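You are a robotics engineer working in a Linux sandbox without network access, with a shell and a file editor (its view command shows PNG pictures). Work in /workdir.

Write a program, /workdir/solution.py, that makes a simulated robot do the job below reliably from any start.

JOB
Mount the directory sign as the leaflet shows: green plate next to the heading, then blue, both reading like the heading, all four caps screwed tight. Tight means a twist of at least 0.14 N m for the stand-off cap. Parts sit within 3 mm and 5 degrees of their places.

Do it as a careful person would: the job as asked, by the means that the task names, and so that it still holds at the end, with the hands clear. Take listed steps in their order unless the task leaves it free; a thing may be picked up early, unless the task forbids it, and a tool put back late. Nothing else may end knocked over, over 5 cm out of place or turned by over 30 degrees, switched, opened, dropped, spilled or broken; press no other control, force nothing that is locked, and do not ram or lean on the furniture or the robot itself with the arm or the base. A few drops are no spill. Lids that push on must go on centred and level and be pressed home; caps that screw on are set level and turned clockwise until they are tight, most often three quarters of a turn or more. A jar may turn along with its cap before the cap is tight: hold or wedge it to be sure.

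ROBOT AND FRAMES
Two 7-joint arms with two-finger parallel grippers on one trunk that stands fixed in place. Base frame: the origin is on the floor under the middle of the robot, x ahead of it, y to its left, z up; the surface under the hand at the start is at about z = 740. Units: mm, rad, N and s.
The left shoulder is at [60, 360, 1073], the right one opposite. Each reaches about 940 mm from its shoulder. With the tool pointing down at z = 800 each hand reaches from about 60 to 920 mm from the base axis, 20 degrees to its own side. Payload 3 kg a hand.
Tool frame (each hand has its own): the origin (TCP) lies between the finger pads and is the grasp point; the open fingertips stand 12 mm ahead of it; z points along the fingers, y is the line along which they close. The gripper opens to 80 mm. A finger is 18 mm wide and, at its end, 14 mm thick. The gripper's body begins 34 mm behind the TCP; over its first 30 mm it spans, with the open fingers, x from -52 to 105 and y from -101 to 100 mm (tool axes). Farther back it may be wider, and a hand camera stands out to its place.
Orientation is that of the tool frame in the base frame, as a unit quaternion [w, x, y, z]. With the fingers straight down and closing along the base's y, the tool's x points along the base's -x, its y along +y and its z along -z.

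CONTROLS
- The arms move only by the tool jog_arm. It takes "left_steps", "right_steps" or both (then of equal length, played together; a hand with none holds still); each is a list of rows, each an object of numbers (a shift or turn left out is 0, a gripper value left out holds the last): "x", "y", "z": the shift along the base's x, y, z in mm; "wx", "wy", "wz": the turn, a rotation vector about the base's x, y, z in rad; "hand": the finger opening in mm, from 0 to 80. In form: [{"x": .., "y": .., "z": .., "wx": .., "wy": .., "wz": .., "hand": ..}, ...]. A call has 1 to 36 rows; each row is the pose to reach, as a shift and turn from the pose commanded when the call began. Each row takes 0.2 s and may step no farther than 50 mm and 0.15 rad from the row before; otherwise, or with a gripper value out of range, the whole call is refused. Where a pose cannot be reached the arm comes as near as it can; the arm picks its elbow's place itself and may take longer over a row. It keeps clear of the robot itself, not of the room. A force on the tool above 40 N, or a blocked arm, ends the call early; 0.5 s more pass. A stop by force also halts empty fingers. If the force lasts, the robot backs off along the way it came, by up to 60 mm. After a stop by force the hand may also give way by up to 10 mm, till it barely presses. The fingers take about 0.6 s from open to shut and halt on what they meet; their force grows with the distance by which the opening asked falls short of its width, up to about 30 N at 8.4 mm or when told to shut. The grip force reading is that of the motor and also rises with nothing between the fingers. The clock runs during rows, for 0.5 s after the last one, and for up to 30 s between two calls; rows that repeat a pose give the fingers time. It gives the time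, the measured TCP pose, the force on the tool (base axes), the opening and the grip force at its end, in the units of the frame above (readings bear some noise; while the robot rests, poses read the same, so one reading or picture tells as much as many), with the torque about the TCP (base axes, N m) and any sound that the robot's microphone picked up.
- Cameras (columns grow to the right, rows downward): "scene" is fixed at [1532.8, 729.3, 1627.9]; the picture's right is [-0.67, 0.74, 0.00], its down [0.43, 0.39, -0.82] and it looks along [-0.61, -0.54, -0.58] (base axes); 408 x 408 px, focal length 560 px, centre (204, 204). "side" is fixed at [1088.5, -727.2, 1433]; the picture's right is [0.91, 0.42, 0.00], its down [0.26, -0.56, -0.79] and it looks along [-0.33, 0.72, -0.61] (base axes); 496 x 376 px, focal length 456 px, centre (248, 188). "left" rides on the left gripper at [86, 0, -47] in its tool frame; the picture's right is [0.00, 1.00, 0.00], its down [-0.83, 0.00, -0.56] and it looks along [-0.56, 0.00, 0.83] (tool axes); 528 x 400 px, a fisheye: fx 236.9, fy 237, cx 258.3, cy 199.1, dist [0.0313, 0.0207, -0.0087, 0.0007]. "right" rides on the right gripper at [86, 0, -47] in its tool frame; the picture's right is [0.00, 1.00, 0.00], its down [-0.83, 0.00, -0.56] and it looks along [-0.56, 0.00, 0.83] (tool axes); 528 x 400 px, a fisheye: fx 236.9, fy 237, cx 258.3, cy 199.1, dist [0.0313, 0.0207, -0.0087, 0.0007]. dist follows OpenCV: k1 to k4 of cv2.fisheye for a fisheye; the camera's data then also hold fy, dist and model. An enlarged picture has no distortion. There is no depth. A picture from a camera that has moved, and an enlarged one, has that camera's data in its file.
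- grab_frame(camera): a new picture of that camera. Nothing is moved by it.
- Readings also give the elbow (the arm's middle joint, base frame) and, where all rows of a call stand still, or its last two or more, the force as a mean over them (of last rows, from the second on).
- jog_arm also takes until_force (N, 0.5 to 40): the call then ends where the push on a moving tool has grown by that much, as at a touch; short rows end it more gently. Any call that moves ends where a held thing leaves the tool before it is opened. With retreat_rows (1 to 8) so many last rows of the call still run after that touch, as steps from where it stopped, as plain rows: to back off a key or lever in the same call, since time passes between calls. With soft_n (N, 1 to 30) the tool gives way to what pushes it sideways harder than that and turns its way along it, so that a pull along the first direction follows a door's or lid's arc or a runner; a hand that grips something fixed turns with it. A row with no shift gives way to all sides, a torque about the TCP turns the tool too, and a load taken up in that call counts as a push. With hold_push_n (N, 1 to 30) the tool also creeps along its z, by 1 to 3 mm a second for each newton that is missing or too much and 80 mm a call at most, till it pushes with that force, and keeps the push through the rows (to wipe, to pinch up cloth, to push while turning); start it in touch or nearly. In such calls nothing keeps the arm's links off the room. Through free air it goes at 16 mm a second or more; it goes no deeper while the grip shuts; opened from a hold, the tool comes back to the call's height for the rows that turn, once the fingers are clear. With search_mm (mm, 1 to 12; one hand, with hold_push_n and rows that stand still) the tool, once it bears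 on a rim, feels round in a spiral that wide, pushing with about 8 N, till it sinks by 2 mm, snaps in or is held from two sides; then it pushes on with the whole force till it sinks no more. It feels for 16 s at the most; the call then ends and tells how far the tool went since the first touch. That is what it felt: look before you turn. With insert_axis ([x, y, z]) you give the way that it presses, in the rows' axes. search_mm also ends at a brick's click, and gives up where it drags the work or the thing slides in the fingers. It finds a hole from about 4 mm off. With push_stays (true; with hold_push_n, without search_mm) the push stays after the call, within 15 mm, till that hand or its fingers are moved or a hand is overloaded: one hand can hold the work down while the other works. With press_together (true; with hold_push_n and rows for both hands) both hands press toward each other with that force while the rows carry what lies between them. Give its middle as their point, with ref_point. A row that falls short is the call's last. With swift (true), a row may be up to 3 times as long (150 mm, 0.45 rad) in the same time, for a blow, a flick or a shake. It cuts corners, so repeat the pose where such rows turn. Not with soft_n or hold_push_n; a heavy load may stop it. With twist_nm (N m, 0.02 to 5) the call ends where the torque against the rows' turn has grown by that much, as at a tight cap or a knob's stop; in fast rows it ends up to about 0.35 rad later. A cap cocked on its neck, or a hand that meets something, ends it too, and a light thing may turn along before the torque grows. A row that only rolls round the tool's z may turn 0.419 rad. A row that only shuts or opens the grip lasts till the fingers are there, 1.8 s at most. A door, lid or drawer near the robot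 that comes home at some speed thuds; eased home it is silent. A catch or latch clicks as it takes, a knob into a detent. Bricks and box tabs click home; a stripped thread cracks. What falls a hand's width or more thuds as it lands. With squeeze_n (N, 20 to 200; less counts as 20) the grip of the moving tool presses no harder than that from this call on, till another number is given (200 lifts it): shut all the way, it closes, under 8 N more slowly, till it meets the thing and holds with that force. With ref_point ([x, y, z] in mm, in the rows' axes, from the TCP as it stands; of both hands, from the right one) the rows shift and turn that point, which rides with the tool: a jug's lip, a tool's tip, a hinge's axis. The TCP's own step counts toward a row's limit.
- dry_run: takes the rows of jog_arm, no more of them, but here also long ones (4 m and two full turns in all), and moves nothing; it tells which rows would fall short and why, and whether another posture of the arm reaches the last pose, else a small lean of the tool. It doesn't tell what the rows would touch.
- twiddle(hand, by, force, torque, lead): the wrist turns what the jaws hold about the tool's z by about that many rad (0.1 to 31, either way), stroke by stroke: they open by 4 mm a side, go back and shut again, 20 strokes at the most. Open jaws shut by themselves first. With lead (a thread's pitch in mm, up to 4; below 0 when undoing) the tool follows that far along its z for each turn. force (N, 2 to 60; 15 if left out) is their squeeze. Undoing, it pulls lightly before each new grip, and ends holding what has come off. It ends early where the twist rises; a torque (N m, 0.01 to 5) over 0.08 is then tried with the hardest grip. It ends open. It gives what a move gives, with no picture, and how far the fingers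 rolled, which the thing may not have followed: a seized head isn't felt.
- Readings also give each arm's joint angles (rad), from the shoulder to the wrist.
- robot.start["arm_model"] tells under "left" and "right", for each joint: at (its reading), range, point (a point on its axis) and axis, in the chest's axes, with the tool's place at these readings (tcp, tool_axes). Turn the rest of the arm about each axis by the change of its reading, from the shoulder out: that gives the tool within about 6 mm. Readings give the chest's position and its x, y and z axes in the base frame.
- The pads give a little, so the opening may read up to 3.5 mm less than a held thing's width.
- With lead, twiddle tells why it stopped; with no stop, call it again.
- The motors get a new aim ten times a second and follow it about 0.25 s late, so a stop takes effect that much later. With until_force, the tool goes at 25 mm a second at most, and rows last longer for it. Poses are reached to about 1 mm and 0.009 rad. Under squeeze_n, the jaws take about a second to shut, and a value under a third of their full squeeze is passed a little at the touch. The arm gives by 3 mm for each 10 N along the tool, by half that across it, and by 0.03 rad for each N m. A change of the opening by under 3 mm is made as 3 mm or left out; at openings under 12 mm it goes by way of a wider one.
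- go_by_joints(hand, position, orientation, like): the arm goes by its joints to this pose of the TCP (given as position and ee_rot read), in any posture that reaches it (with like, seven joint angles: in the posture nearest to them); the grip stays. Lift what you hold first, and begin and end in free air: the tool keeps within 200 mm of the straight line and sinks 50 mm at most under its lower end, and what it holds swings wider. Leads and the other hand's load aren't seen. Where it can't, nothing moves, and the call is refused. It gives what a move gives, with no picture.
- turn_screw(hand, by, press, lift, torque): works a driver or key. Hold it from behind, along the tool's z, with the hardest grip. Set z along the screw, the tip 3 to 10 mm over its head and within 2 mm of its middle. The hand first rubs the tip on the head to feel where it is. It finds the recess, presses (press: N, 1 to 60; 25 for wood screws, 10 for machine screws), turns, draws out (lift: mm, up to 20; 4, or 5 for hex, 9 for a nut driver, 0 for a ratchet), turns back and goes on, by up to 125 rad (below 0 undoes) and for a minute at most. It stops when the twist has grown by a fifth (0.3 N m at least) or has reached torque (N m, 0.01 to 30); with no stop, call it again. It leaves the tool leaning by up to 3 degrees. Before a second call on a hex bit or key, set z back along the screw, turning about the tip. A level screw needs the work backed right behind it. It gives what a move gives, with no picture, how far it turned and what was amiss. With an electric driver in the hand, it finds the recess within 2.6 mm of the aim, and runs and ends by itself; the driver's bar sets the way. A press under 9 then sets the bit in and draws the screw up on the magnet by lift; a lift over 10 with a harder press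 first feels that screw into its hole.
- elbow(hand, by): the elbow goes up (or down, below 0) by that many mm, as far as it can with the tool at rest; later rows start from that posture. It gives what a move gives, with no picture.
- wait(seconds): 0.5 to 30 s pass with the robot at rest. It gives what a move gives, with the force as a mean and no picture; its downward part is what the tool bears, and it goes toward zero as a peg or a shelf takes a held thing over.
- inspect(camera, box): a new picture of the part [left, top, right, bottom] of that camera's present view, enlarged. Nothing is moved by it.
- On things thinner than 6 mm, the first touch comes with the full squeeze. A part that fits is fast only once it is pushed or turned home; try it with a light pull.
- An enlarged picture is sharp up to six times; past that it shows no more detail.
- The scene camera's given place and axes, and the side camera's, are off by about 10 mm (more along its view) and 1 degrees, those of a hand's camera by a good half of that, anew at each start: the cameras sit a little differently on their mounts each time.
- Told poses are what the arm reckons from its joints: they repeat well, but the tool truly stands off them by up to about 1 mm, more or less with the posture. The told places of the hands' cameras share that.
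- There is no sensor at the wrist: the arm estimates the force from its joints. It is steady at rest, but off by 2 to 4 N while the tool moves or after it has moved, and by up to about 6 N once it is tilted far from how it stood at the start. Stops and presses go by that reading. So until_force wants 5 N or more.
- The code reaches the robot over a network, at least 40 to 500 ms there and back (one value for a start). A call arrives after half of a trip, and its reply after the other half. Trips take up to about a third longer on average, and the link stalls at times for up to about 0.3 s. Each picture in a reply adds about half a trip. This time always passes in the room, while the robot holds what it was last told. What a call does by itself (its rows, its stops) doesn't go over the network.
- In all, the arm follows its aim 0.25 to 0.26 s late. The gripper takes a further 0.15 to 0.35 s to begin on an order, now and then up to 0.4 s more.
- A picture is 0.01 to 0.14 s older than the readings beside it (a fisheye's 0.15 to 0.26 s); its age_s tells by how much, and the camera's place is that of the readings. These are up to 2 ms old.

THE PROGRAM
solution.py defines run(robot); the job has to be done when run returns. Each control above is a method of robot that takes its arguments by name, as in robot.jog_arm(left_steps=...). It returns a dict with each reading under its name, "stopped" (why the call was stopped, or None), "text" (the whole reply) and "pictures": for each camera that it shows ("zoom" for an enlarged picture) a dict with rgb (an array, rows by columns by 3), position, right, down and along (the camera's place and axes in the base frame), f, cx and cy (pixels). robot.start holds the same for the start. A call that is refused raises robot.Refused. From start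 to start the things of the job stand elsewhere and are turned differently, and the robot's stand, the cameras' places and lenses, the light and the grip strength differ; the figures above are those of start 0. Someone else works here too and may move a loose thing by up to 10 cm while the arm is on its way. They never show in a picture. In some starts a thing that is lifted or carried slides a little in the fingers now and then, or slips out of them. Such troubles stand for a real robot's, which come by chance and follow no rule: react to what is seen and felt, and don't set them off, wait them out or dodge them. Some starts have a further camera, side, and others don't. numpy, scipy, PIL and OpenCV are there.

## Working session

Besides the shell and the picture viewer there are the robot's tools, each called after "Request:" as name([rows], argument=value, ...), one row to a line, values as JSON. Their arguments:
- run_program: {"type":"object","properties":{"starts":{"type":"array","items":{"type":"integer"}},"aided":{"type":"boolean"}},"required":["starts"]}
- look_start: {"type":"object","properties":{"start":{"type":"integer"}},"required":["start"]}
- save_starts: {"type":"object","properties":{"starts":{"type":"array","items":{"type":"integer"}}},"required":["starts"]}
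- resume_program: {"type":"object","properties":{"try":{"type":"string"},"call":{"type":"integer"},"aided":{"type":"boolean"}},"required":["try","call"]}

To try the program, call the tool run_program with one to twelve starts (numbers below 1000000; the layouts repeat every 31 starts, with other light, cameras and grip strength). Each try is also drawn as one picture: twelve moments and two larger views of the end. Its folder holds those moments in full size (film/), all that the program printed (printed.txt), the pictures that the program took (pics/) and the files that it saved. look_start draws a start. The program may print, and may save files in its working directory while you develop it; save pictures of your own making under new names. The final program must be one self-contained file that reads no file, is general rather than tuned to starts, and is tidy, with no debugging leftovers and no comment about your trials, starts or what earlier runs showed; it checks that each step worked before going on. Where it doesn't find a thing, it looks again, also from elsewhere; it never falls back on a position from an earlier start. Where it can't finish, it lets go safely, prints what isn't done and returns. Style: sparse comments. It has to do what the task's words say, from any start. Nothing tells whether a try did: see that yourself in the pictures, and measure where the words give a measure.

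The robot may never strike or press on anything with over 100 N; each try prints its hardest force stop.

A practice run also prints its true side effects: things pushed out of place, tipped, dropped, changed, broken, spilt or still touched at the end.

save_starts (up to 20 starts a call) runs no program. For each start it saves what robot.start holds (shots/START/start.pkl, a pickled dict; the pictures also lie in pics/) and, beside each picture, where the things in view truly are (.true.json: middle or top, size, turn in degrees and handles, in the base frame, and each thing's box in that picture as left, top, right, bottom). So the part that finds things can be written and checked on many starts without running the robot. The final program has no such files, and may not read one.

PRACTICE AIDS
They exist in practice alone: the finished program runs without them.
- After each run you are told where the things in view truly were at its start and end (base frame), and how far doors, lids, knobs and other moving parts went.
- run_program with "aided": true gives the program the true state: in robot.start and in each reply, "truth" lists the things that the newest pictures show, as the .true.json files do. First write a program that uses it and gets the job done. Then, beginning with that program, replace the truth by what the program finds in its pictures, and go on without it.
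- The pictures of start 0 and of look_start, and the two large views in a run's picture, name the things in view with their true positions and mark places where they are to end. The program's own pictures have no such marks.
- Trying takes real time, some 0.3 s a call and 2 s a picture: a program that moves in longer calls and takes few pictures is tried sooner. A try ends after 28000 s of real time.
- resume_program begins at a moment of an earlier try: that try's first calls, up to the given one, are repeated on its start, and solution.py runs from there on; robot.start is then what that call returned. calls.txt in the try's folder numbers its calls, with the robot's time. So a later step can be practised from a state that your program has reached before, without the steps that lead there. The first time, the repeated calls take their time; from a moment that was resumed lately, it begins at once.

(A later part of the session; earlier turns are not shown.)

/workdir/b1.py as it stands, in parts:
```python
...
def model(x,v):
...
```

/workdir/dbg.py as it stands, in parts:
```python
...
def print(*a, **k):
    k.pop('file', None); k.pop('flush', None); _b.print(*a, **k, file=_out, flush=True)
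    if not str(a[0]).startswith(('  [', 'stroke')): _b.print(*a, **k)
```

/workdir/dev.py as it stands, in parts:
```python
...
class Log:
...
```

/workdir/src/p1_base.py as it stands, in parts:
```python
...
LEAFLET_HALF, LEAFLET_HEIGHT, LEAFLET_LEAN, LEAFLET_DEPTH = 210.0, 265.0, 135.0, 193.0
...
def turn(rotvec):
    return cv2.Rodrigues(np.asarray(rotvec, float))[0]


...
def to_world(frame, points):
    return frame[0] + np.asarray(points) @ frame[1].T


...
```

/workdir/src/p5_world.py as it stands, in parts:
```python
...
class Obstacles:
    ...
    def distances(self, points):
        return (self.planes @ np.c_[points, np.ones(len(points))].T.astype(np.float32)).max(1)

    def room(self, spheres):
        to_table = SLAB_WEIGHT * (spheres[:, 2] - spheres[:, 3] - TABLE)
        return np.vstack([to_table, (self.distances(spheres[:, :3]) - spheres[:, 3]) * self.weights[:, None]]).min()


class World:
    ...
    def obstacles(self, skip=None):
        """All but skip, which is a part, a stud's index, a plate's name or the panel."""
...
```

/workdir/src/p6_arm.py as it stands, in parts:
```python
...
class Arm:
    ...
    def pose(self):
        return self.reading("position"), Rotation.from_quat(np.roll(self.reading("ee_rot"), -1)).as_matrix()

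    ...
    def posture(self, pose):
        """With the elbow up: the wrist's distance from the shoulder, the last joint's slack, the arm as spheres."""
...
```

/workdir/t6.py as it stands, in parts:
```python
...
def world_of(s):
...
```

Request:
run_program(starts=[24,9,25,28], aided=true)

```text
start 24: the program ran to its end; ended at 1569 s after 829 calls; force stops 0; side effects: none; picture: runs/018_start24/film.png
truly, at the start (base frame, mm): directory panel middle [799.0, -70.0, 764.0], turned 23.0 degrees; stand-off barrel middle [603.0, 265.0, 756.0], turned -53.0 degrees; stand-off barrel middle [599.0, 170.0, 756.0], turned 25.0 degrees; stand-off barrel middle [658.0, 120.0, 756.0], turned 177.0 degrees; stand-off barrel middle [740.0, 299.0, 756.0], turned 120.0 degrees; green door plate middle [700.0, -327.0, 760.0], turned 180.0 degrees; blue door plate middle [700.0, -423.0, 760.0], turned 180.0 degrees; stand-off cap middle [882.0, 193.0, 747.0], turned -96.0 degrees; stand-off cap middle [786.0, 184.0, 753.0], turned -8.0 degrees; stand-off cap middle [758.0, 135.0, 753.0], turned 35.0 degrees; stand-off cap middle [718.0, 240.0, 753.0], turned -109.0 degrees; directory leaflet middle [440.0, -70.0, 873.0], turned 90.0 degrees; stand-off board middle [700.0, 235.0, 743.0], turned 90.0 degrees; plate board middle [700.0, -375.0, 749.0], turned 90.0 degrees
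truly, at the end (base frame, mm): directory panel middle [741.0, -112.0, 764.0], turned 0.0 degrees; stand-off barrel middle [848.0, -93.0, 767.0], turned -33.0 degrees; stand-off barrel middle [633.0, -170.0, 767.0], turned 4.0 degrees; stand-off barrel middle [633.0, -94.0, 767.0], turned 157.0 degrees; stand-off barrel middle [848.0, -170.0, 767.0], turned 109.0 degrees; green door plate middle [741.0, -94.0, 779.0], turned 0.0 degrees; blue door plate middle [741.0, -169.0, 779.0], turned 0.0 degrees; stand-off cap middle [739.0, -291.0, 753.0], turned -100.0 degrees; stand-off cap middle [849.0, -94.0, 789.0], turned -13.0 degrees; stand-off cap middle [849.0, -170.0, 789.0], turned 20.0 degrees; stand-off cap middle [658.0, 61.0, 747.0], turned 65.0 degrees
Trouble in mounting a barrel: what was held has slipped out.
Trouble in mounting a barrel: the barrel is not where it was.
Trouble in screwing on a cap: what was held has slipped out.
Trouble in screwing on a cap: the left arm fell short of its goal.
Trouble in screwing on a cap: the left arm fell short of its goal.
Trouble in screwing on a cap: the fingers met something on their way down.
Trouble in screwing on a cap: the fingers met something on their way down.
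Trouble in screwing on a cap: the fingers met something on their way down.
Trouble in screwing on a cap: the fingers met something on their way down.
Trouble in screwing on a cap: the fingers met something on their way down.
Trouble in screwing on a cap: the fingers met something on their way down.
Trouble in screwing on a cap: the right arm was stopped on its way.
Gave up screwing on a cap.
Not done: 2 caps not tight.

start 9: the program ran to its end; ended at 1037 s after 599 calls; force stops 0; side effects: none; picture: runs/018_start9/film.png
truly, at the start (base frame, mm): directory panel middle [739.0, -46.0, 764.0], turned 163.0 degrees; stand-off barrel middle [653.0, 345.0, 756.0], turned -49.0 degrees; stand-off barrel middle [590.0, 245.0, 756.0], turned -154.0 degrees; stand-off barrel middle [846.0, 149.0, 753.0], turned -75.0 degrees; stand-off barrel middle [616.0, 167.0, 756.0], turned 152.0 degrees; green door plate middle [716.0, -278.0, 760.0], turned 178.0 degrees; blue door plate middle [712.0, -374.0, 760.0], turned 178.0 degrees; stand-off cap middle [785.0, 184.0, 753.0], turned 110.0 degrees; stand-off cap middle [832.0, 278.0, 753.0], turned -95.0 degrees; stand-off cap middle [722.0, 241.0, 753.0], turned 60.0 degrees; stand-off cap middle [716.0, 375.0, 753.0], turned -103.0 degrees; directory leaflet middle [432.0, -11.0, 873.0], turned 89.0 degrees; plate board middle [714.0, -326.0, 749.0], turned 88.0 degrees; stand-off board middle [700.0, 285.0, 743.0], turned 90.0 degrees
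truly, at the end (base frame, mm): directory panel middle [694.0, -30.0, 764.0], turned 113.0 degrees; stand-off barrel middle [705.0, 93.0, 767.0], turned -106.0 degrees; stand-off barrel middle [719.0, -136.0, 767.0], turned -154.0 degrees; stand-off barrel middle [790.0, -106.0, 767.0], turned -22.0 degrees; stand-off barrel middle [636.0, 63.0, 767.0], turned 77.0 degrees; green door plate middle [678.0, -37.0, 779.0], turned 113.0 degrees; blue door plate middle [748.0, -7.0, 779.0], turned 113.0 degrees; stand-off cap middle [720.0, -136.0, 789.0], turned 150.0 degrees; stand-off cap middle [635.0, 62.0, 789.0], turned -105.0 degrees; stand-off cap middle [790.0, -107.0, 789.0], turned 101.0 degrees; stand-off cap middle [705.0, 92.0, 789.0], turned -108.0 degrees
The sign is mounted.

start 25: the program ran to its end; ended at 1453 s after 912 calls; force stops 0; side effects: none; picture: runs/018_start25/film.png
truly, at the start (base frame, mm): directory panel middle [707.0, -4.0, 764.0], turned -169.0 degrees; stand-off barrel middle [659.0, 191.0, 749.0], turned -178.0 degrees; stand-off barrel middle [599.0, 224.0, 756.0], turned -134.0 degrees; stand-off barrel middle [733.0, 393.0, 756.0], turned 13.0 degrees; stand-off barrel middle [539.0, 351.0, 753.0], turned 26.0 degrees; green door plate middle [700.0, -227.0, 760.0], turned 180.0 degrees; blue door plate middle [700.0, -323.0, 760.0], turned 180.0 degrees; stand-off cap middle [839.0, 214.0, 753.0], turned -125.0 degrees; stand-off cap middle [903.0, 215.0, 747.0], turned 3.0 degrees; stand-off cap middle [761.0, 230.0, 753.0], turned -5.0 degrees; stand-off cap middle [760.0, 290.0, 753.0], turned 173.0 degrees; directory leaflet middle [430.0, 25.0, 873.0], turned 91.0 degrees; plate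 board middle [700.0, -275.0, 749.0], turned 90.0 degrees; stand-off board middle [700.0, 335.0, 743.0], turned 90.0 degrees; printed yellow t-shirt middle [729.0, -513.0, 772.0], its own corners (two of the hem, then the upper outer ends) [[724.0, -434.0, 741.0], [733.0, -506.0, 741.0], [631.0, -563.0, 741.0], [806.0, -459.0, 741.0]], the middle of its top edge [707.0, -597.0, 745.0], 20% lying open
truly, at the end (base frame, mm): directory panel middle [720.0, 27.0, 764.0], turned -121.0 degrees; stand-off barrel middle [680.0, -75.0, 767.0], turned -174.0 degrees; stand-off barrel middle [725.0, 149.0, 767.0], turned -104.0 degrees; stand-off barrel middle [614.0, -36.0, 767.0], turned -113.0 degrees; stand-off barrel middle [791.0, 110.0, 767.0], turned 17.0 degrees; green door plate middle [735.0, 17.0, 779.0], turned -121.0 degrees; blue door plate middle [670.0, 56.0, 779.0], turned -121.0 degrees; stand-off cap middle [679.0, -75.0, 789.0], turned -134.0 degrees; stand-off cap middle [614.0, -36.0, 789.0], turned 20.0 degrees; stand-off cap middle [726.0, 149.0, 789.0], turned -19.0 degrees; stand-off cap middle [791.0, 110.0, 789.0], turned 155.0 degrees; printed yellow t-shirt middle [729.0, -513.0, 772.0], its own corners (two of the hem, then the upper outer ends) [[724.0, -434.0, 741.0], [733.0, -506.0, 741.0], [631.0, -563.0, 741.0], [806.0, -459.0, 741.0]], the middle of its top edge [707.0, -597.0, 745.0], 20% lying open
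Trouble in finding the things: the left arm fell short of its goal.
Trouble in mounting a barrel: no barrel is found within reach.
Trouble in mounting a barrel: it is not seen to be done.
Trouble in mounting a barrel: the left arm fell short of its goal.
Trouble in mounting a barrel: no barrel is found within reach.
Trouble in mounting the blue plate: what is held does not go down.
The sign is mounted.

start 28: the program ran to its end; ended at 1246 s after 764 calls; force stops 0; side effects: none; picture: runs/018_start28/film.png
truly, at the start (base frame, mm): directory panel middle [681.0, 61.0, 764.0], turned -157.0 degrees; stand-off barrel middle [628.0, 265.0, 756.0], turned -28.0 degrees; stand-off barrel middle [737.0, 236.0, 749.0], turned -174.0 degrees; stand-off barrel middle [505.0, 424.0, 756.0], turned 51.0 degrees; stand-off barrel middle [480.0, 379.0, 749.0], turned 85.0 degrees; green door plate middle [650.0, -177.0, 760.0], turned -180.0 degrees; blue door plate middle [650.0, -273.0, 760.0], turned -180.0 degrees; stand-off cap middle [807.0, 270.0, 751.0], turned -121.0 degrees; stand-off cap middle [755.0, 385.0, 753.0], turned 90.0 degrees; stand-off cap middle [714.0, 346.0, 753.0], turned 166.0 degrees; stand-off cap middle [679.0, 421.0, 753.0], turned -50.0 degrees; directory leaflet middle [386.0, 128.0, 873.0], turned 90.0 degrees; stand-off board middle [650.0, 385.0, 743.0], turned 90.0 degrees; plate board middle [650.0, -225.0, 749.0], turned 90.0 degrees
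truly, at the end (base frame, mm): directory panel middle [670.0, 60.0, 764.0], turned -157.0 degrees; stand-off barrel middle [548.0, 71.0, 767.0], turned -97.0 degrees; stand-off barrel middle [776.0, 85.0, 767.0], turned 108.0 degrees; stand-off barrel middle [578.0, 2.0, 767.0], turned 51.0 degrees; stand-off barrel middle [747.0, 155.0, 767.0], turned 73.0 degrees; green door plate middle [677.0, 43.0, 779.0], turned -157.0 degrees; blue door plate middle [646.0, 114.0, 779.0], turned -157.0 degrees; stand-off cap middle [548.0, 71.0, 789.0], turned 92.0 degrees; stand-off cap middle [747.0, 155.0, 789.0], turned 74.0 degrees; stand-off cap middle [776.0, 85.0, 789.0], turned 163.0 degrees; stand-off cap middle [577.0, 1.0, 789.0], turned -57.0 degrees; printed yellow t-shirt middle [679.0, -463.0, 772.0], its own corners (two of the hem, then the upper outer ends) [[675.0, -384.0, 741.0], [683.0, -456.0, 741.0], [581.0, -512.0, 741.0], [756.0, -408.0, 741.0]], the middle of its top edge [657.0, -547.0, 745.0], 20% lying open; directory leaflet middle [394.0, 131.0, 873.0], turned 90.0 degrees; stand-off board middle [650.0, 385.0, 743.0], turned 90.0 degrees
Trouble in mounting a barrel: the barrel is not to be seen between the fingers.
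Trouble in mounting a barrel: the barrel is not where it was.
Trouble in mounting a barrel: it is not seen to be done.
Trouble in mounting a barrel: no barrel is found within reach.
Trouble in mounting a barrel: the left arm fell short of its goal.
Trouble in mounting a barrel: no barrel is found within reach.
Trouble in screwing on a cap: the fingers did not close on the thing as expected.
The sign is mounted.
```

```bash
cd /workdir && grep -a "DRAG\|find_panel\|slips_round" runs/018_start24/trace.txt | sed 's/  */ /g' | cut -c1-230 | head -24; ./tr 018_start24 "Trouble in screwing" 7 0 190 | head -90
```

```text
 [14 t21] #0 find_panel [0, 1, 2, 3, 4, 5] [796.09 -59.66 756.8 ] yaw 22.48 tilt 0.0 err [-2.91 10.34 -7.2 ] tilt 0 yaw 23.0 (2.6s)
 [94 t183] DRAG [1, 3, 'green', 'blue', 3, 1, 2, 0] right 2 [-115.91 -31.06 0. ] tilt 0.0 expect (699.8-119.2j) 10.8
 [115 t222] #30 find_panel [37, 38, 39, 40, 41, 42] [ 703.97 -129.44 756.8 ] yaw 6.63 tilt 0.0 err [-3.03 -1.44 -7.2 ] tilt 0 yaw 7.0 (2.4s)
 [115 t222] DRAG [1, 3, 'green', 'blue', 3, 1, 2, 0] right 3 [-21.21 -21.21 0. ] tilt 0.0 expect (687.5-140.1j) 1.2
 [137 t273] #34 find_panel [44, 45, 46, 47, 48, 49] [ 687.74 -139.68 756.8 ] yaw 0.49 tilt 0.0 err [-3.26 -1.68 -7.2 ] tilt 0 yaw 1.0 (2.4s)
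 [172 t344] #41 find_panel [54, 55, 56, 57, 58, 59] [ 687.04 -138.75 756.8 ] yaw 0.73 tilt 0.0 err [-3.96 -0.75 -7.2 ] tilt 0 yaw 1.0 (2.6s)
 [222 t455] #57 find_panel [69, 70, 71, 72, 73, 74] [ 688.32 -139.46 756.8 ] yaw 0.66 tilt 0.0 err [-2.68 -1.46 -7.2 ] tilt 0 yaw 1.0 (2.5s)
 [358 t716] slips_round False [21.1, 21.1, 20.8, 20.8, 20.8, 20.8, 21.1, 21.1, 21.1, 21.1, 21.1, 20.8, 20.8, 20.8] g 32.0 err [-0.8 0.1 7.7] tilt 0 yaw 23.0 err [-0.48 0.06 -7.2 ] tilt 0 yaw 1.0
 [386 t746] slips_round False [21.1, 21.1, 20.8, 20.8, 20.8, 20.8, 21.1, 21.1, 21.1, 21.1, 21.1, 20.8, 20.8, 20.8] g 32.4 err [-0.2 0.4 8.3] tilt 0 yaw 22.0 err [-0.48 0.06 -7.2 ] tilt 0 yaw 1.0
 [414 t783] slips_round False [21.1, 21.1, 20.8, 20.8, 20.8, 20.8, 21.1, 21.1, 21.1, 21.1, 21.1, 20.8, 20.8, 20.8] g 33.9 err [-0.5 0.5 8.4] tilt 0 yaw 21.0 err [-0.48 -0.94 -7.2 ] tilt 0 yaw 1.0
 [432 t801] slips_round False [21.1, 21.1, 20.8, 20.8, 20.8, 20.8, 21.1, 21.1, 21.1, 21.1, 21.1, 20.8, 20.8, 20.8] g 33.9 err [-0.7 0.5 7.1] tilt 0 yaw 21.0 err [-0.48 -0.94 -7.2 ] tilt 0 yaw 1.0
 [450 t819] slips_round True [21.1, 21.1, 21.1, 20.8, 20.8, 20.8, 21.1, 21.1, 21.1, 21.1, 21.1, 20.8, 20.8, 20.8] g 33.9 err [ 0.1 -0.3 8.3] tilt 0 yaw 21.0 err [-0.48 0.06 -7.2 ] tilt 0 yaw 1.0
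 [476 t865] #80 find_panel [98, 99, 100, 101, 102, 103] [ 687.26 -140.08 756.8 ] yaw 0.57 tilt 0.0 err [-2.74 -1.08 -7.2 ] tilt 0 yaw 1.0 (2.4s)
 [563 t1028] slips_round True [21.1, 21.1, 21.1, 20.8, 20.8, 20.8, 20.8, 21.1, 21.1, 21.1, 21.1, 21.1, 20.8, 20.8] g 32.1 err [0.2 0.6 7.7] tilt 0 yaw -12.0 err [-0.74 0.51 -7.2 ] tilt 0 yaw 1.0
 [566 t1030] DRAG [2, 0] right 2 [51.96 30. 0. ] tilt 0.0 expect (741.1-109.2j) 0.3
 [587 t1068] #92 find_panel [114, 115, 116, 117, 118, 119] [ 737.73 -113.55 756.8 ] yaw -0.09 tilt 0.0 err [-3.27 -1.55 -7.2 ] tilt 0 yaw 0.0 (2.4s)
 [627 t1139] #101 find_panel [126, 127, 128, 129, 130, 131] [ 738.08 -113.51 756.8 ] yaw 0.01 tilt 0.0 err [-2.92 -1.51 -7.2 ] tilt 0 yaw 0.0 (2.2s)
 [657 t1200] #108 find_panel [136, 137, 138, 139, 140, 141] [ 737.07 -113.5 756.8 ] yaw -0.06 tilt 0.0 err [-3.93 -1.5 -7.2 ] tilt 0 yaw 0.0 (2.3s)
 [680 t1245] #113 find_panel [144, 145, 146, 147, 148, 149] [ 737.65 -113.54 756.8 ] yaw -0.10 tilt 0.0 err [-3.35 -1.54 -7.2 ] tilt 0 yaw 0.0 (2.4s)
 [705 t1298] #119 find_panel [153, 154, 155, 156, 157, 158] [ 737.72 -113.54 756.8 ] yaw 0.01 tilt 0.0 err [-3.28 -1.54 -7.2 ] tilt 0 yaw 0.0 (2.4s)
 [730 t1354] #125 find_panel [162, 163, 164, 165, 166, 167] [ 737.72 -113.52 756.8 ] yaw -0.07 tilt 0.0 err [-3.28 -1.52 -7.2 ] tilt 0 yaw 0.0 (2.3s)
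 [755 t1408] #131 find_panel [171, 172, 173, 174, 175, 176] [ 737.64 -113.68 756.8 ] yaw -0.01 tilt 0.0 err [-3.36 -1.68 -7.2 ] tilt 0 yaw 0.0 (2.4s)
 [780 t1461] #137 find_panel [180, 181, 182, 183, 184, 185] [ 737.51 -113.51 756.8 ] yaw -0.09 tilt 0.0 err [-3.49 -1.51 -7.2 ] tilt 0 yaw 0.0 (2.3s)
 [806 t1515] #143 find_panel [189, 190, 191, 192, 193, 194] [ 737.67 -113.34 756.8 ] yaw -0.02 tilt 0.0 err [-3.33 -1.34 -7.2 ] tilt 0 yaw 0.0 (2.4s)
 [436 t806] grip right [799.6 -195.1 797.6] yaw 3.25 F [-0.4 1.6 0.9] op 21.1 g 34.1
 [450 t819] slips_round True [21.1, 21.1, 21.1, 20.8, 20.8, 20.8, 21.1, 21.1, 21.1, 21.1, 21.1, 20.8, 20.8, 20.8] g 33.9 err [0.1 -0.3 8.3] tilt 0 yaw 21.0 err [-0.48 0.06 -7.2 ] tilt 0 yaw 
 [453 t822] sees_on_stud cap 3 True panel [689.51 -139.89 756.8 ]
 [456 t833] #79 find_part [97] cap [716.66 239.69 753. ] tilt 0.0 m 0.77 err [-1.34 -0.31 0. ] tilt 0 yaw -109.0
 [458 t837] lower short 0.5 left [716.4 239.3 761.3] yaw -0.00 F [1.3 0.4 1.4] op 31.7 g 0.0
 [459 t838] grip left [716.2 239.4 761.1] yaw -0.00 F [1.2 0.4 1.4] op 20.8 g 33.9
 [461 t843] STOP stopped in row 10 (left hand): the held thing left the tool; the commanded pose is now the measured 
Trouble in screwing on a cap: what was held has slipped out.
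--
 [592 t1086] grip left [879.1 193.5 757. ] yaw 0.00 F [0.6 0. 2.5] op 21.1 g 33.7
 [595 t1090] #96 find_held [121] MISS the cap is not to be seen between the fingers
 [596 t1093] lower short 2.1 left [797.1 208.7 763.1] yaw 0.00 F [-0.8 1.2 4. ] op 21.1 g 33.8
 [599 t1096] #97 find_part [122] cap [798.82 208.46 753. ] tilt 0.0 m 0.81 err [-1.18 0.46 0. ] tilt 0 yaw -98.0
 [601 t1099] #98 find_part [123] cap [798.76 208.56 753. ] tilt 0.0 m 0.80 err [-1.24 0.56 0. ] tilt 0 yaw -98.0
 [603 t1102] lower short 0.7 left [799.2 209.1 761.1] yaw -0.00 F [-0.3 0. 1.1] op 32.0 g 0.1
 [604 t1104] grip left [799.1 209.1 761.2] yaw -0.00 F [-0.3 0.1 1.2] op 21.1 g 33.7
Trouble in screwing on a cap: the left arm fell short of its goal.
--
 [610 t1114] lower short 2.0 left [738.9 69. 755.1] yaw -0.00 F [-0.5 0.4 4.2] op 21.1 g 34.0
 [613 t1117] #100 find_part [125] cap [739.5 68.87 747. ] tilt 0.0 m 0.82 err [-1.5 -0.13 0. ] tilt 0 yaw -98.0
 [627 t1139] #101 find_panel [126, 127, 128, 129, 130, 131] [738.08 -113.51 756.8 ] yaw 0.01 tilt 0.0 err [-2.92 -1.51 -7.2 ] tilt 0 yaw 0.0
 [629 t1150] sees_on_stud cap 2 False panel [738.08 -113.51 756.8 ]
 [632 t1162] #105 find_part [133] cap [738.82 69.13 747. ] tilt 0.0 m 0.80 err [-2.18 0.13 0. ] tilt 0 yaw -98.0
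 [634 t1165] lower short 0.5 left [738.4 69. 755.1] yaw 0.00 F [1.5 1.4 1. ] op 32.0 g 0.2
 [635 t1167] grip left [738.6 69.1 755.2] yaw 0.00 F [1.2 0.2 1.6] op 21.1 g 34.2
Trouble in screwing on a cap: the left arm fell short of its goal.
--
 [641 t1177] lower short 2.3 left [738.1 49.2 755.4] yaw 0.00 F [0.2 0. 2.8] op 21.1 g 33.7
 [644 t1179] #107 find_part [135] cap [739.24 48.79 747. ] tilt 0.0 m 0.80 err [-0.76 -0.21 0. ] tilt 0 yaw -99.0
 [657 t1200] #108 find_panel [136, 137, 138, 139, 140, 141] [737.07 -113.5 756.8 ] yaw -0.06 tilt 0.0 err [-3.93 -1.5 -7.2 ] tilt 0 yaw 0.0
 [660 t1212] sees_on_stud cap 2 False panel [737.07 -113.5 756.8 ]
 [662 t1217] #112 find_part [143] cap [739.38 48.9 747. ] tilt 0.0 m 0.84 err [-0.62 -0.1 0. ] tilt 0 yaw -99.0
 [664 t1221] lower short 6.0 right [742.2 47.1 760.3] yaw -0.00 F [-0.3 2.4 -1.5] op 32.0 g 0.1
 [665 t1222] lower short 21.5 right [743.5 47.6 776.4] yaw -0.00 F [1.2 2.6 0.6] op 32.0 g 0.1
Trouble in screwing on a cap: the fingers met something on their way down.
 [680 t1245] #113 find_panel [144, 145, 146, 147, 148, 149] [737.65 -113.54 756.8 ] yaw -0.10 tilt 0.0 err [-3.35 -1.54 -7.2 ] tilt 0 yaw 0.0
 [683 t1262] sees_on_stud cap 2 False panel [737.65 -113.54 756.8 ]
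 [685 t1266] #117 find_part [151] cap [738.87 48.4 747. ] tilt 0.0 m 0.93 err [-1.13 -0.6 0. ] tilt 0 yaw -99.0
 [687 t1269] #118 find_part [152] cap [739.09 48.84 747. ] tilt 0.0 m 0.84 err [-0.91 -0.16 0. ] tilt 0 yaw -99.0
 [689 t1274] lower short 22.3 right [741.9 47. 777.3] yaw -0.00 F [1.1 2.7 0. ] op 32.0 g 0.0
 [690 t1275] lower short 6.5 right [742.4 47.6 760.7] yaw -0.01 F [0.6 1.9 0. ] op 32.0 g 0.1
Trouble in screwing on a cap: the fingers met something on their way down.
 [705 t1298] #119 find_panel [153, 154, 155, 156, 157, 158] [737.72 -113.54 756.8 ] yaw 0.01 tilt 0.0 err [-3.28 -1.54 -7.2 ] tilt 0 yaw 0.0
 [708 t1316] sees_on_stud cap 2 False panel [737.72 -113.54 756.8 ]
 [710 t1321] #123 find_part [160] cap [738.88 48.46 747. ] tilt 0.0 m 0.93 err [-1.12 -0.54 0. ] tilt 0 yaw -99.0
 [712 t1324] #124 find_part [161] cap [739.18 48.76 747. ] tilt 0.0 m 0.83 err [-0.82 -0.24 0. ] tilt 0 yaw -99.0
 [714 t1329] lower short 21.5 right [742.2 47.8 776.6] yaw -0.00 F [0.4 2.3 -0.7] op 32.0 g 0.1
 [715 t1331] lower short 4.5 right [740.7 48.3 759.5] yaw 0.00 F [-0.8 2.6 0.2] op 32.0 g 0.1
Trouble in screwing on a cap: the fingers met something on their way down.
 [730 t1354] #125 find_panel [162, 163, 164, 165, 166, 167] [737.72 -113.52 756.8 ] yaw -0.07 tilt 0.0 err [-3.28 -1.52 -7.2 ] tilt 0 yaw 0.0
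 [733 t1371] sees_on_stud cap 2 False panel [737.72 -113.52 756.8 ]
 [735 t1375] #129 find_part [169] cap [738.93 48.42 747. ] tilt 0.0 m 0.93 err [-1.07 -0.58 0. ] tilt 0 yaw -99.0
 [737 t1378] #130 find_part [170] cap [739.21 48.87 747. ] tilt 0.0 m 0.83 err [-0.79 -0.13 0. ] tilt 0 yaw -99.0
 [739 t1383] lower short 22.2 right [742.7 46.9 777.1] yaw -0.01 F [0.4 2.2 -1.4] op 33.0 g 0.1
 [740 t1386] lower short 21.1 right [742.7 47.3 776. ] yaw -0.00 F [0.3 2.4 -0.5] op 33.0 g 0.1
Trouble in screwing on a cap: the fingers met something on their way down.
 [755 t1408] #131 find_panel [171, 172, 173, 174, 175, 176] [737.64 -113.68 756.8 ] yaw -0.01 tilt 0.0 err [-3.36 -1.68 -7.2 ] tilt 0 yaw 0.0
 [758 t1426] sees_on_stud cap 2 False panel [737.64 -113.68 756.8 ]
 [760 t1430] #135 find_part [178] cap [738.72 48.6 747. ] tilt 0.0 m 0.93 err [-1.28 -0.4 0. ] tilt 0 yaw -99.0
 [762 t1434] #136 find_part [179] cap [739.03 48.72 747. ] tilt 0.0 m 0.81 err [-0.97 -0.28 0. ] tilt 0 yaw -99.0
 [764 t1437] lower short 2.9 right [740.2 48. 757.9] yaw -0.00 F [0.2 2.4 0.7] op 32.0 g 0.1
 [765 t1438] lower short 2.6 right [740.8 48. 757. ] yaw 0.00 F [1.1 3.5 0.1] op 32.0 g 0.1
Trouble in screwing on a cap: the fingers met something on their way down.
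 [780 t1461] #137 find_panel [180, 181, 182, 183, 184, 185] [737.51 -113.51 756.8 ] yaw -0.09 tilt 0.0 err [-3.49 -1.51 -7.2 ] tilt 0 yaw 0.0
 [783 t1479] sees_on_stud cap 2 False panel [737.51 -113.51 756.8 ]
 [785 t1483] #141 find_part [187] cap [738.62 48.55 747. ] tilt 0.0 m 0.93 err [-1.38 -0.45 0. ] tilt 0 yaw -99.0
 [787 t1486] #142 find_part [188] cap [739.55 48.88 747. ] tilt 0.0 m 0.82 err [-0.45 -0.12 0. ] tilt 0 yaw -99.0
 [789 t1489] lower short 7.3 right [743.1 47.6 761.5] yaw -0.00 F [0.4 2.7 0.9] op 32.0 g 0.0
 [790 t1491] lower short 16.7 right [740.5 48. 771.9] yaw -0.00 F [0. 2.1 -0.2] op 32.0 g 0.0
Trouble in screwing on a cap: the fingers met something on their way down.
--
 [811 t1537] #147 find_part [196] cap [738.97 48.36 747. ] tilt 0.0 m 0.93 err [-1.03 -0.64 0. ] tilt 0 yaw -99.0
 [813 t1540] #148 find_part [197] cap [739.28 48.95 747. ] tilt 0.0 m 0.83 err [-0.72 -0.05 0. ] tilt 0 yaw -99.0
 [815 t1543] lower short 4.4 right [740.9 48.4 759.3] yaw 0.00 F [0. 2.7 0.5] op 33.0 g 0.0
 [816 t1544] lower short 1.6 right [740. 50.2 756. ] yaw 0.00 F [-0.2 2.8 0.3] op 33.0 g 0.0
 [817 t1546] STOP stopped in row 1 (right hand): the arm was blocked (forearm on something outside); the commanded pos
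 [817 t1546] grip right [742.7 49.4 760.8] yaw -0.01 F [-0.4 2.1 -1.4] op 20.8 g 33.6
 [819 t1551] STOP stopped in row 16 (right hand): the arm was blocked (forearm on something outside); the commanded po
Trouble in screwing on a cap: the right arm was stopped on its way.
```

```bash
cd /workdir && cat > t25.py <<'E'
from t6 import *
def fk(state,model,h):
    m=model[h]; q=np.array(state[h+'_joint angles']); R=np.eye(3); t=np.zeros(3); P=[];AX=[]
    for i in range(7):
        p=np.array(m['point'][i]); a=np.array(m['axis'][i]); P.append(R@p+t); AX.append(R@a)
        Ri=turn(a*(q[i]-m['at'][i])); t=t+R@(p-Ri@p); R=R@Ri
    c=np.array(state['chest position']); return np.array(P)+c,np.array(AX)
def segdist(a,b,c,d):
    s=np.linspace(0,1,101)[:,None]; A=a+s*(b-a); C=c+s*(d-c); D=np.linalg.norm(A[:,None]-C,axis=2); i,j=np.unravel_index(D.argmin(),D.shape); return D.min(),s[i,0],s[j,0]
if __name__=='__main__':
  for run in sys.argv[1:]:
    L=Log(run); s=int(run.split('start')[1]); w,A=world_of(s%31); model=A[0].link.state['arm_model']; prev=None
    top=to_world(w.leaflet,[[-LEAFLET_LEAN,y,LEAFLET_HEIGHT] for y in(-210,210)]); w.leaflet_margin=0; ob=w.obstacles(); print(run,top)
    for n,(c,k,r) in enumerate(L.R,1):
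        if 'left_position' not in r: continue
        if c=='jog_arm' and prev is not None:
            h='left' if 'left_steps' in k else 'right'; a=A[h=='right']; row=k[h+'_steps'][-1]
            want=np.array(prev[h+'_position'])+[row[x] for x in 'xyz']; miss=np.linalg.norm(want-r[h+'_position'])
            P,AX=fk(r,model,h); a.link.state=r; span,slack,S,el=a.posture(a.pose); room=(ob.distances(S[:,:3])[-1]-S[:,3])
            if miss>4.5 and not(r['stopped'] and 'force' in r['stopped'] and miss<14 and room.min()>20) and 'twist_nm' not in k:
                E=np.array(r[h+'_elbow']); d,u,v=segdist(P[5],E,*top); F=P[5]-AX[4]*384*np.sign(AX[4]@(P[5]-E)); d2,u2,v2=segdist(P[5],F,*top)
                print(n,h[0],a.pose[0].round(),'miss',(r[h+'_position']-want).round(),'span %.0f'%span,'room %.0f@%d'%(room.min(),room.argmin()),'elbow off',(E-el).round(),'| w-e %.0f@%.2f axis %.0f@%.2f v%.2f'%(d,u,d2,u2,v2),(r['stopped'] or '')[14:60])
        prev=r
E
python3 t25.py 018_start24 018_start25 018_start28 018_start9| sed 's/  */ /g; s/\. / /g; s/\.\]/]/g' | cut -c1-200
```

```text
018_start24 [[ 401 -280 1006]
 [ 401 140 1006]]
461 l [658 72 805] miss [ 1 3 13] span 579 room 72@7 elbow off [2 4 0] | w-e 124@0.33 axis 147@0.27 v1.00 10 (left hand): the held thing left the tool;
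606 l [814 76 823] miss [-32 248 0] span 720 room 75@0 elbow off [-0 0 1] | w-e 96@0.81 axis 137@0.79 v1.00 
637 l [774 -11 811] miss [-72 160 -11] span 720 room 41@0 elbow off [-0 -0 -4] | w-e 51@0.79 axis 107@0.77 v1.00 
664 r [742 47 760] miss [ 3 -1 4] span 712 room 41@1 elbow off [ 8 -13 -4] | w-e 45@0.79 axis 109@0.75 v0.30 
665 r [744 48 776] miss [ 4 -1 21] span 710 room 48@1 elbow off [ 8 -14 -4] | w-e 59@0.78 axis 122@0.73 v0.31 2 (right hand): the arm was blocked (forearm 
689 r [742 47 777] miss [ 3 -2 21] span 709 room 48@1 elbow off [ 8 -13 -3] | w-e 62@0.78 axis 124@0.72 v0.32 5 (right hand): the arm was blocked (forearm 
690 r [742 48 761] miss [ 3 -1 5] span 713 room 41@1 elbow off [ 7 -11 -3] | w-e 44@0.79 axis 108@0.75 v0.31 
692 r [738 49 828] miss [-3 1 -5] span 705 room 85@1 elbow off [ 9 -15 -2] | w-e 100@0.74 axis 158@0.66 v0.34 
714 r [742 48 777] miss [ 3 -1 21] span 710 room 48@1 elbow off [ 8 -13 -2] | w-e 61@0.77 axis 122@0.72 v0.32 5 (right hand): the arm was blocked (forearm 
717 r [739 49 829] miss [-2 0 -5] span 706 room 85@1 elbow off [ 9 -15 -2] | w-e 98@0.75 axis 157@0.67 v0.34 
739 r [743 47 777] miss [ 4 -2 21] span 710 room 48@1 elbow off [ 7 -12 -3] | w-e 60@0.77 axis 122@0.72 v0.32 5 (right hand): the arm was blocked (forearm 
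740 r [743 47 776] miss [ 3 -2 21] span 711 room 47@1 elbow off [ 7 -11 -0] | w-e 60@0.77 axis 122@0.72 v0.32 5 (right hand): the arm was blocked (forearm 
767 r [737 50 830] miss [-3 1 -4] span 705 room 86@1 elbow off [ 8 -13 -2] | w-e 100@0.74 axis 158@0.65 v0.36 
789 r [743 48 762] miss [ 4 -1 6] span 714 room 40@1 elbow off [ 6 -9 -4] | w-e 42@0.79 axis 106@0.75 v0.31 
790 r [740 48 772] miss [ 1 -1 17] span 710 room 46@1 elbow off [ 6 -11 -1] | w-e 59@0.77 axis 120@0.72 v0.33 2 (right hand): the arm was blocked (forearm 
817 r [743 49 761] miss [ 3 -1 5] span 715 room 39@1 elbow off [ 4 -7 -1] | w-e 40@0.79 axis 104@0.75 v0.33 1 (right hand): the arm was blocked (forearm 
819 r [ 840 -154 830] miss [-8 17 2] span 719 room 70@0 elbow off [-0 -2 -6] | w-e 54@0.92 axis 129@0.90 v0.02 16 (right hand): the arm was blocked (forearm
018_start25 [[ 394.67 -185.65 1006 ]
 [ 387.34 234.29 1006 ]]
50 l [297 268 944] miss [ 1 -1 14] span 185 room 148@4 elbow off [ 130 241 -161] | w-e 224@0.00 axis 224@0.00 v1.00 
334 l [614 -52 884] miss [-3 23 -0] span 603 room 76@5 elbow off [ 121 162 -190] | w-e 106@0.71 axis 150@0.67 v1.00 
018_start28 [[ 347 -82 1006]
 [ 347 338 1006]]
274 l [266 493 936] miss [ 6 -1 6] span 173 room 118@5 elbow off [ 227 -220 -297] | w-e 164@0.17 axis 147@0.90 v0.36 
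419 l [780 82 818] miss [-6 -4 18] span 681 room 145@1 elbow off [-42 -95 -59] | w-e 90@0.85 axis 122@0.83 v0.39 10 (left hand): the arm was blocked (upper ar
420 l [782 82 812] miss [-3 -4 13] span 684 room 143@0 elbow off [-41 -92 -63] | w-e 80@0.87 axis 109@0.85 v0.39 9 (left hand): the arm was blocked (upper arm
421 l [779 80 825] miss [-6 -5 26] span 681 room 146@1 elbow off [-43 -97 -67] | w-e 87@0.86 axis 116@0.84 v0.37 4 (left hand): the arm was blocked (upper arm
018_start9 [[ 389.34 -220.29 1006 ]
 [ 396.67 199.65 1006 ]]
```

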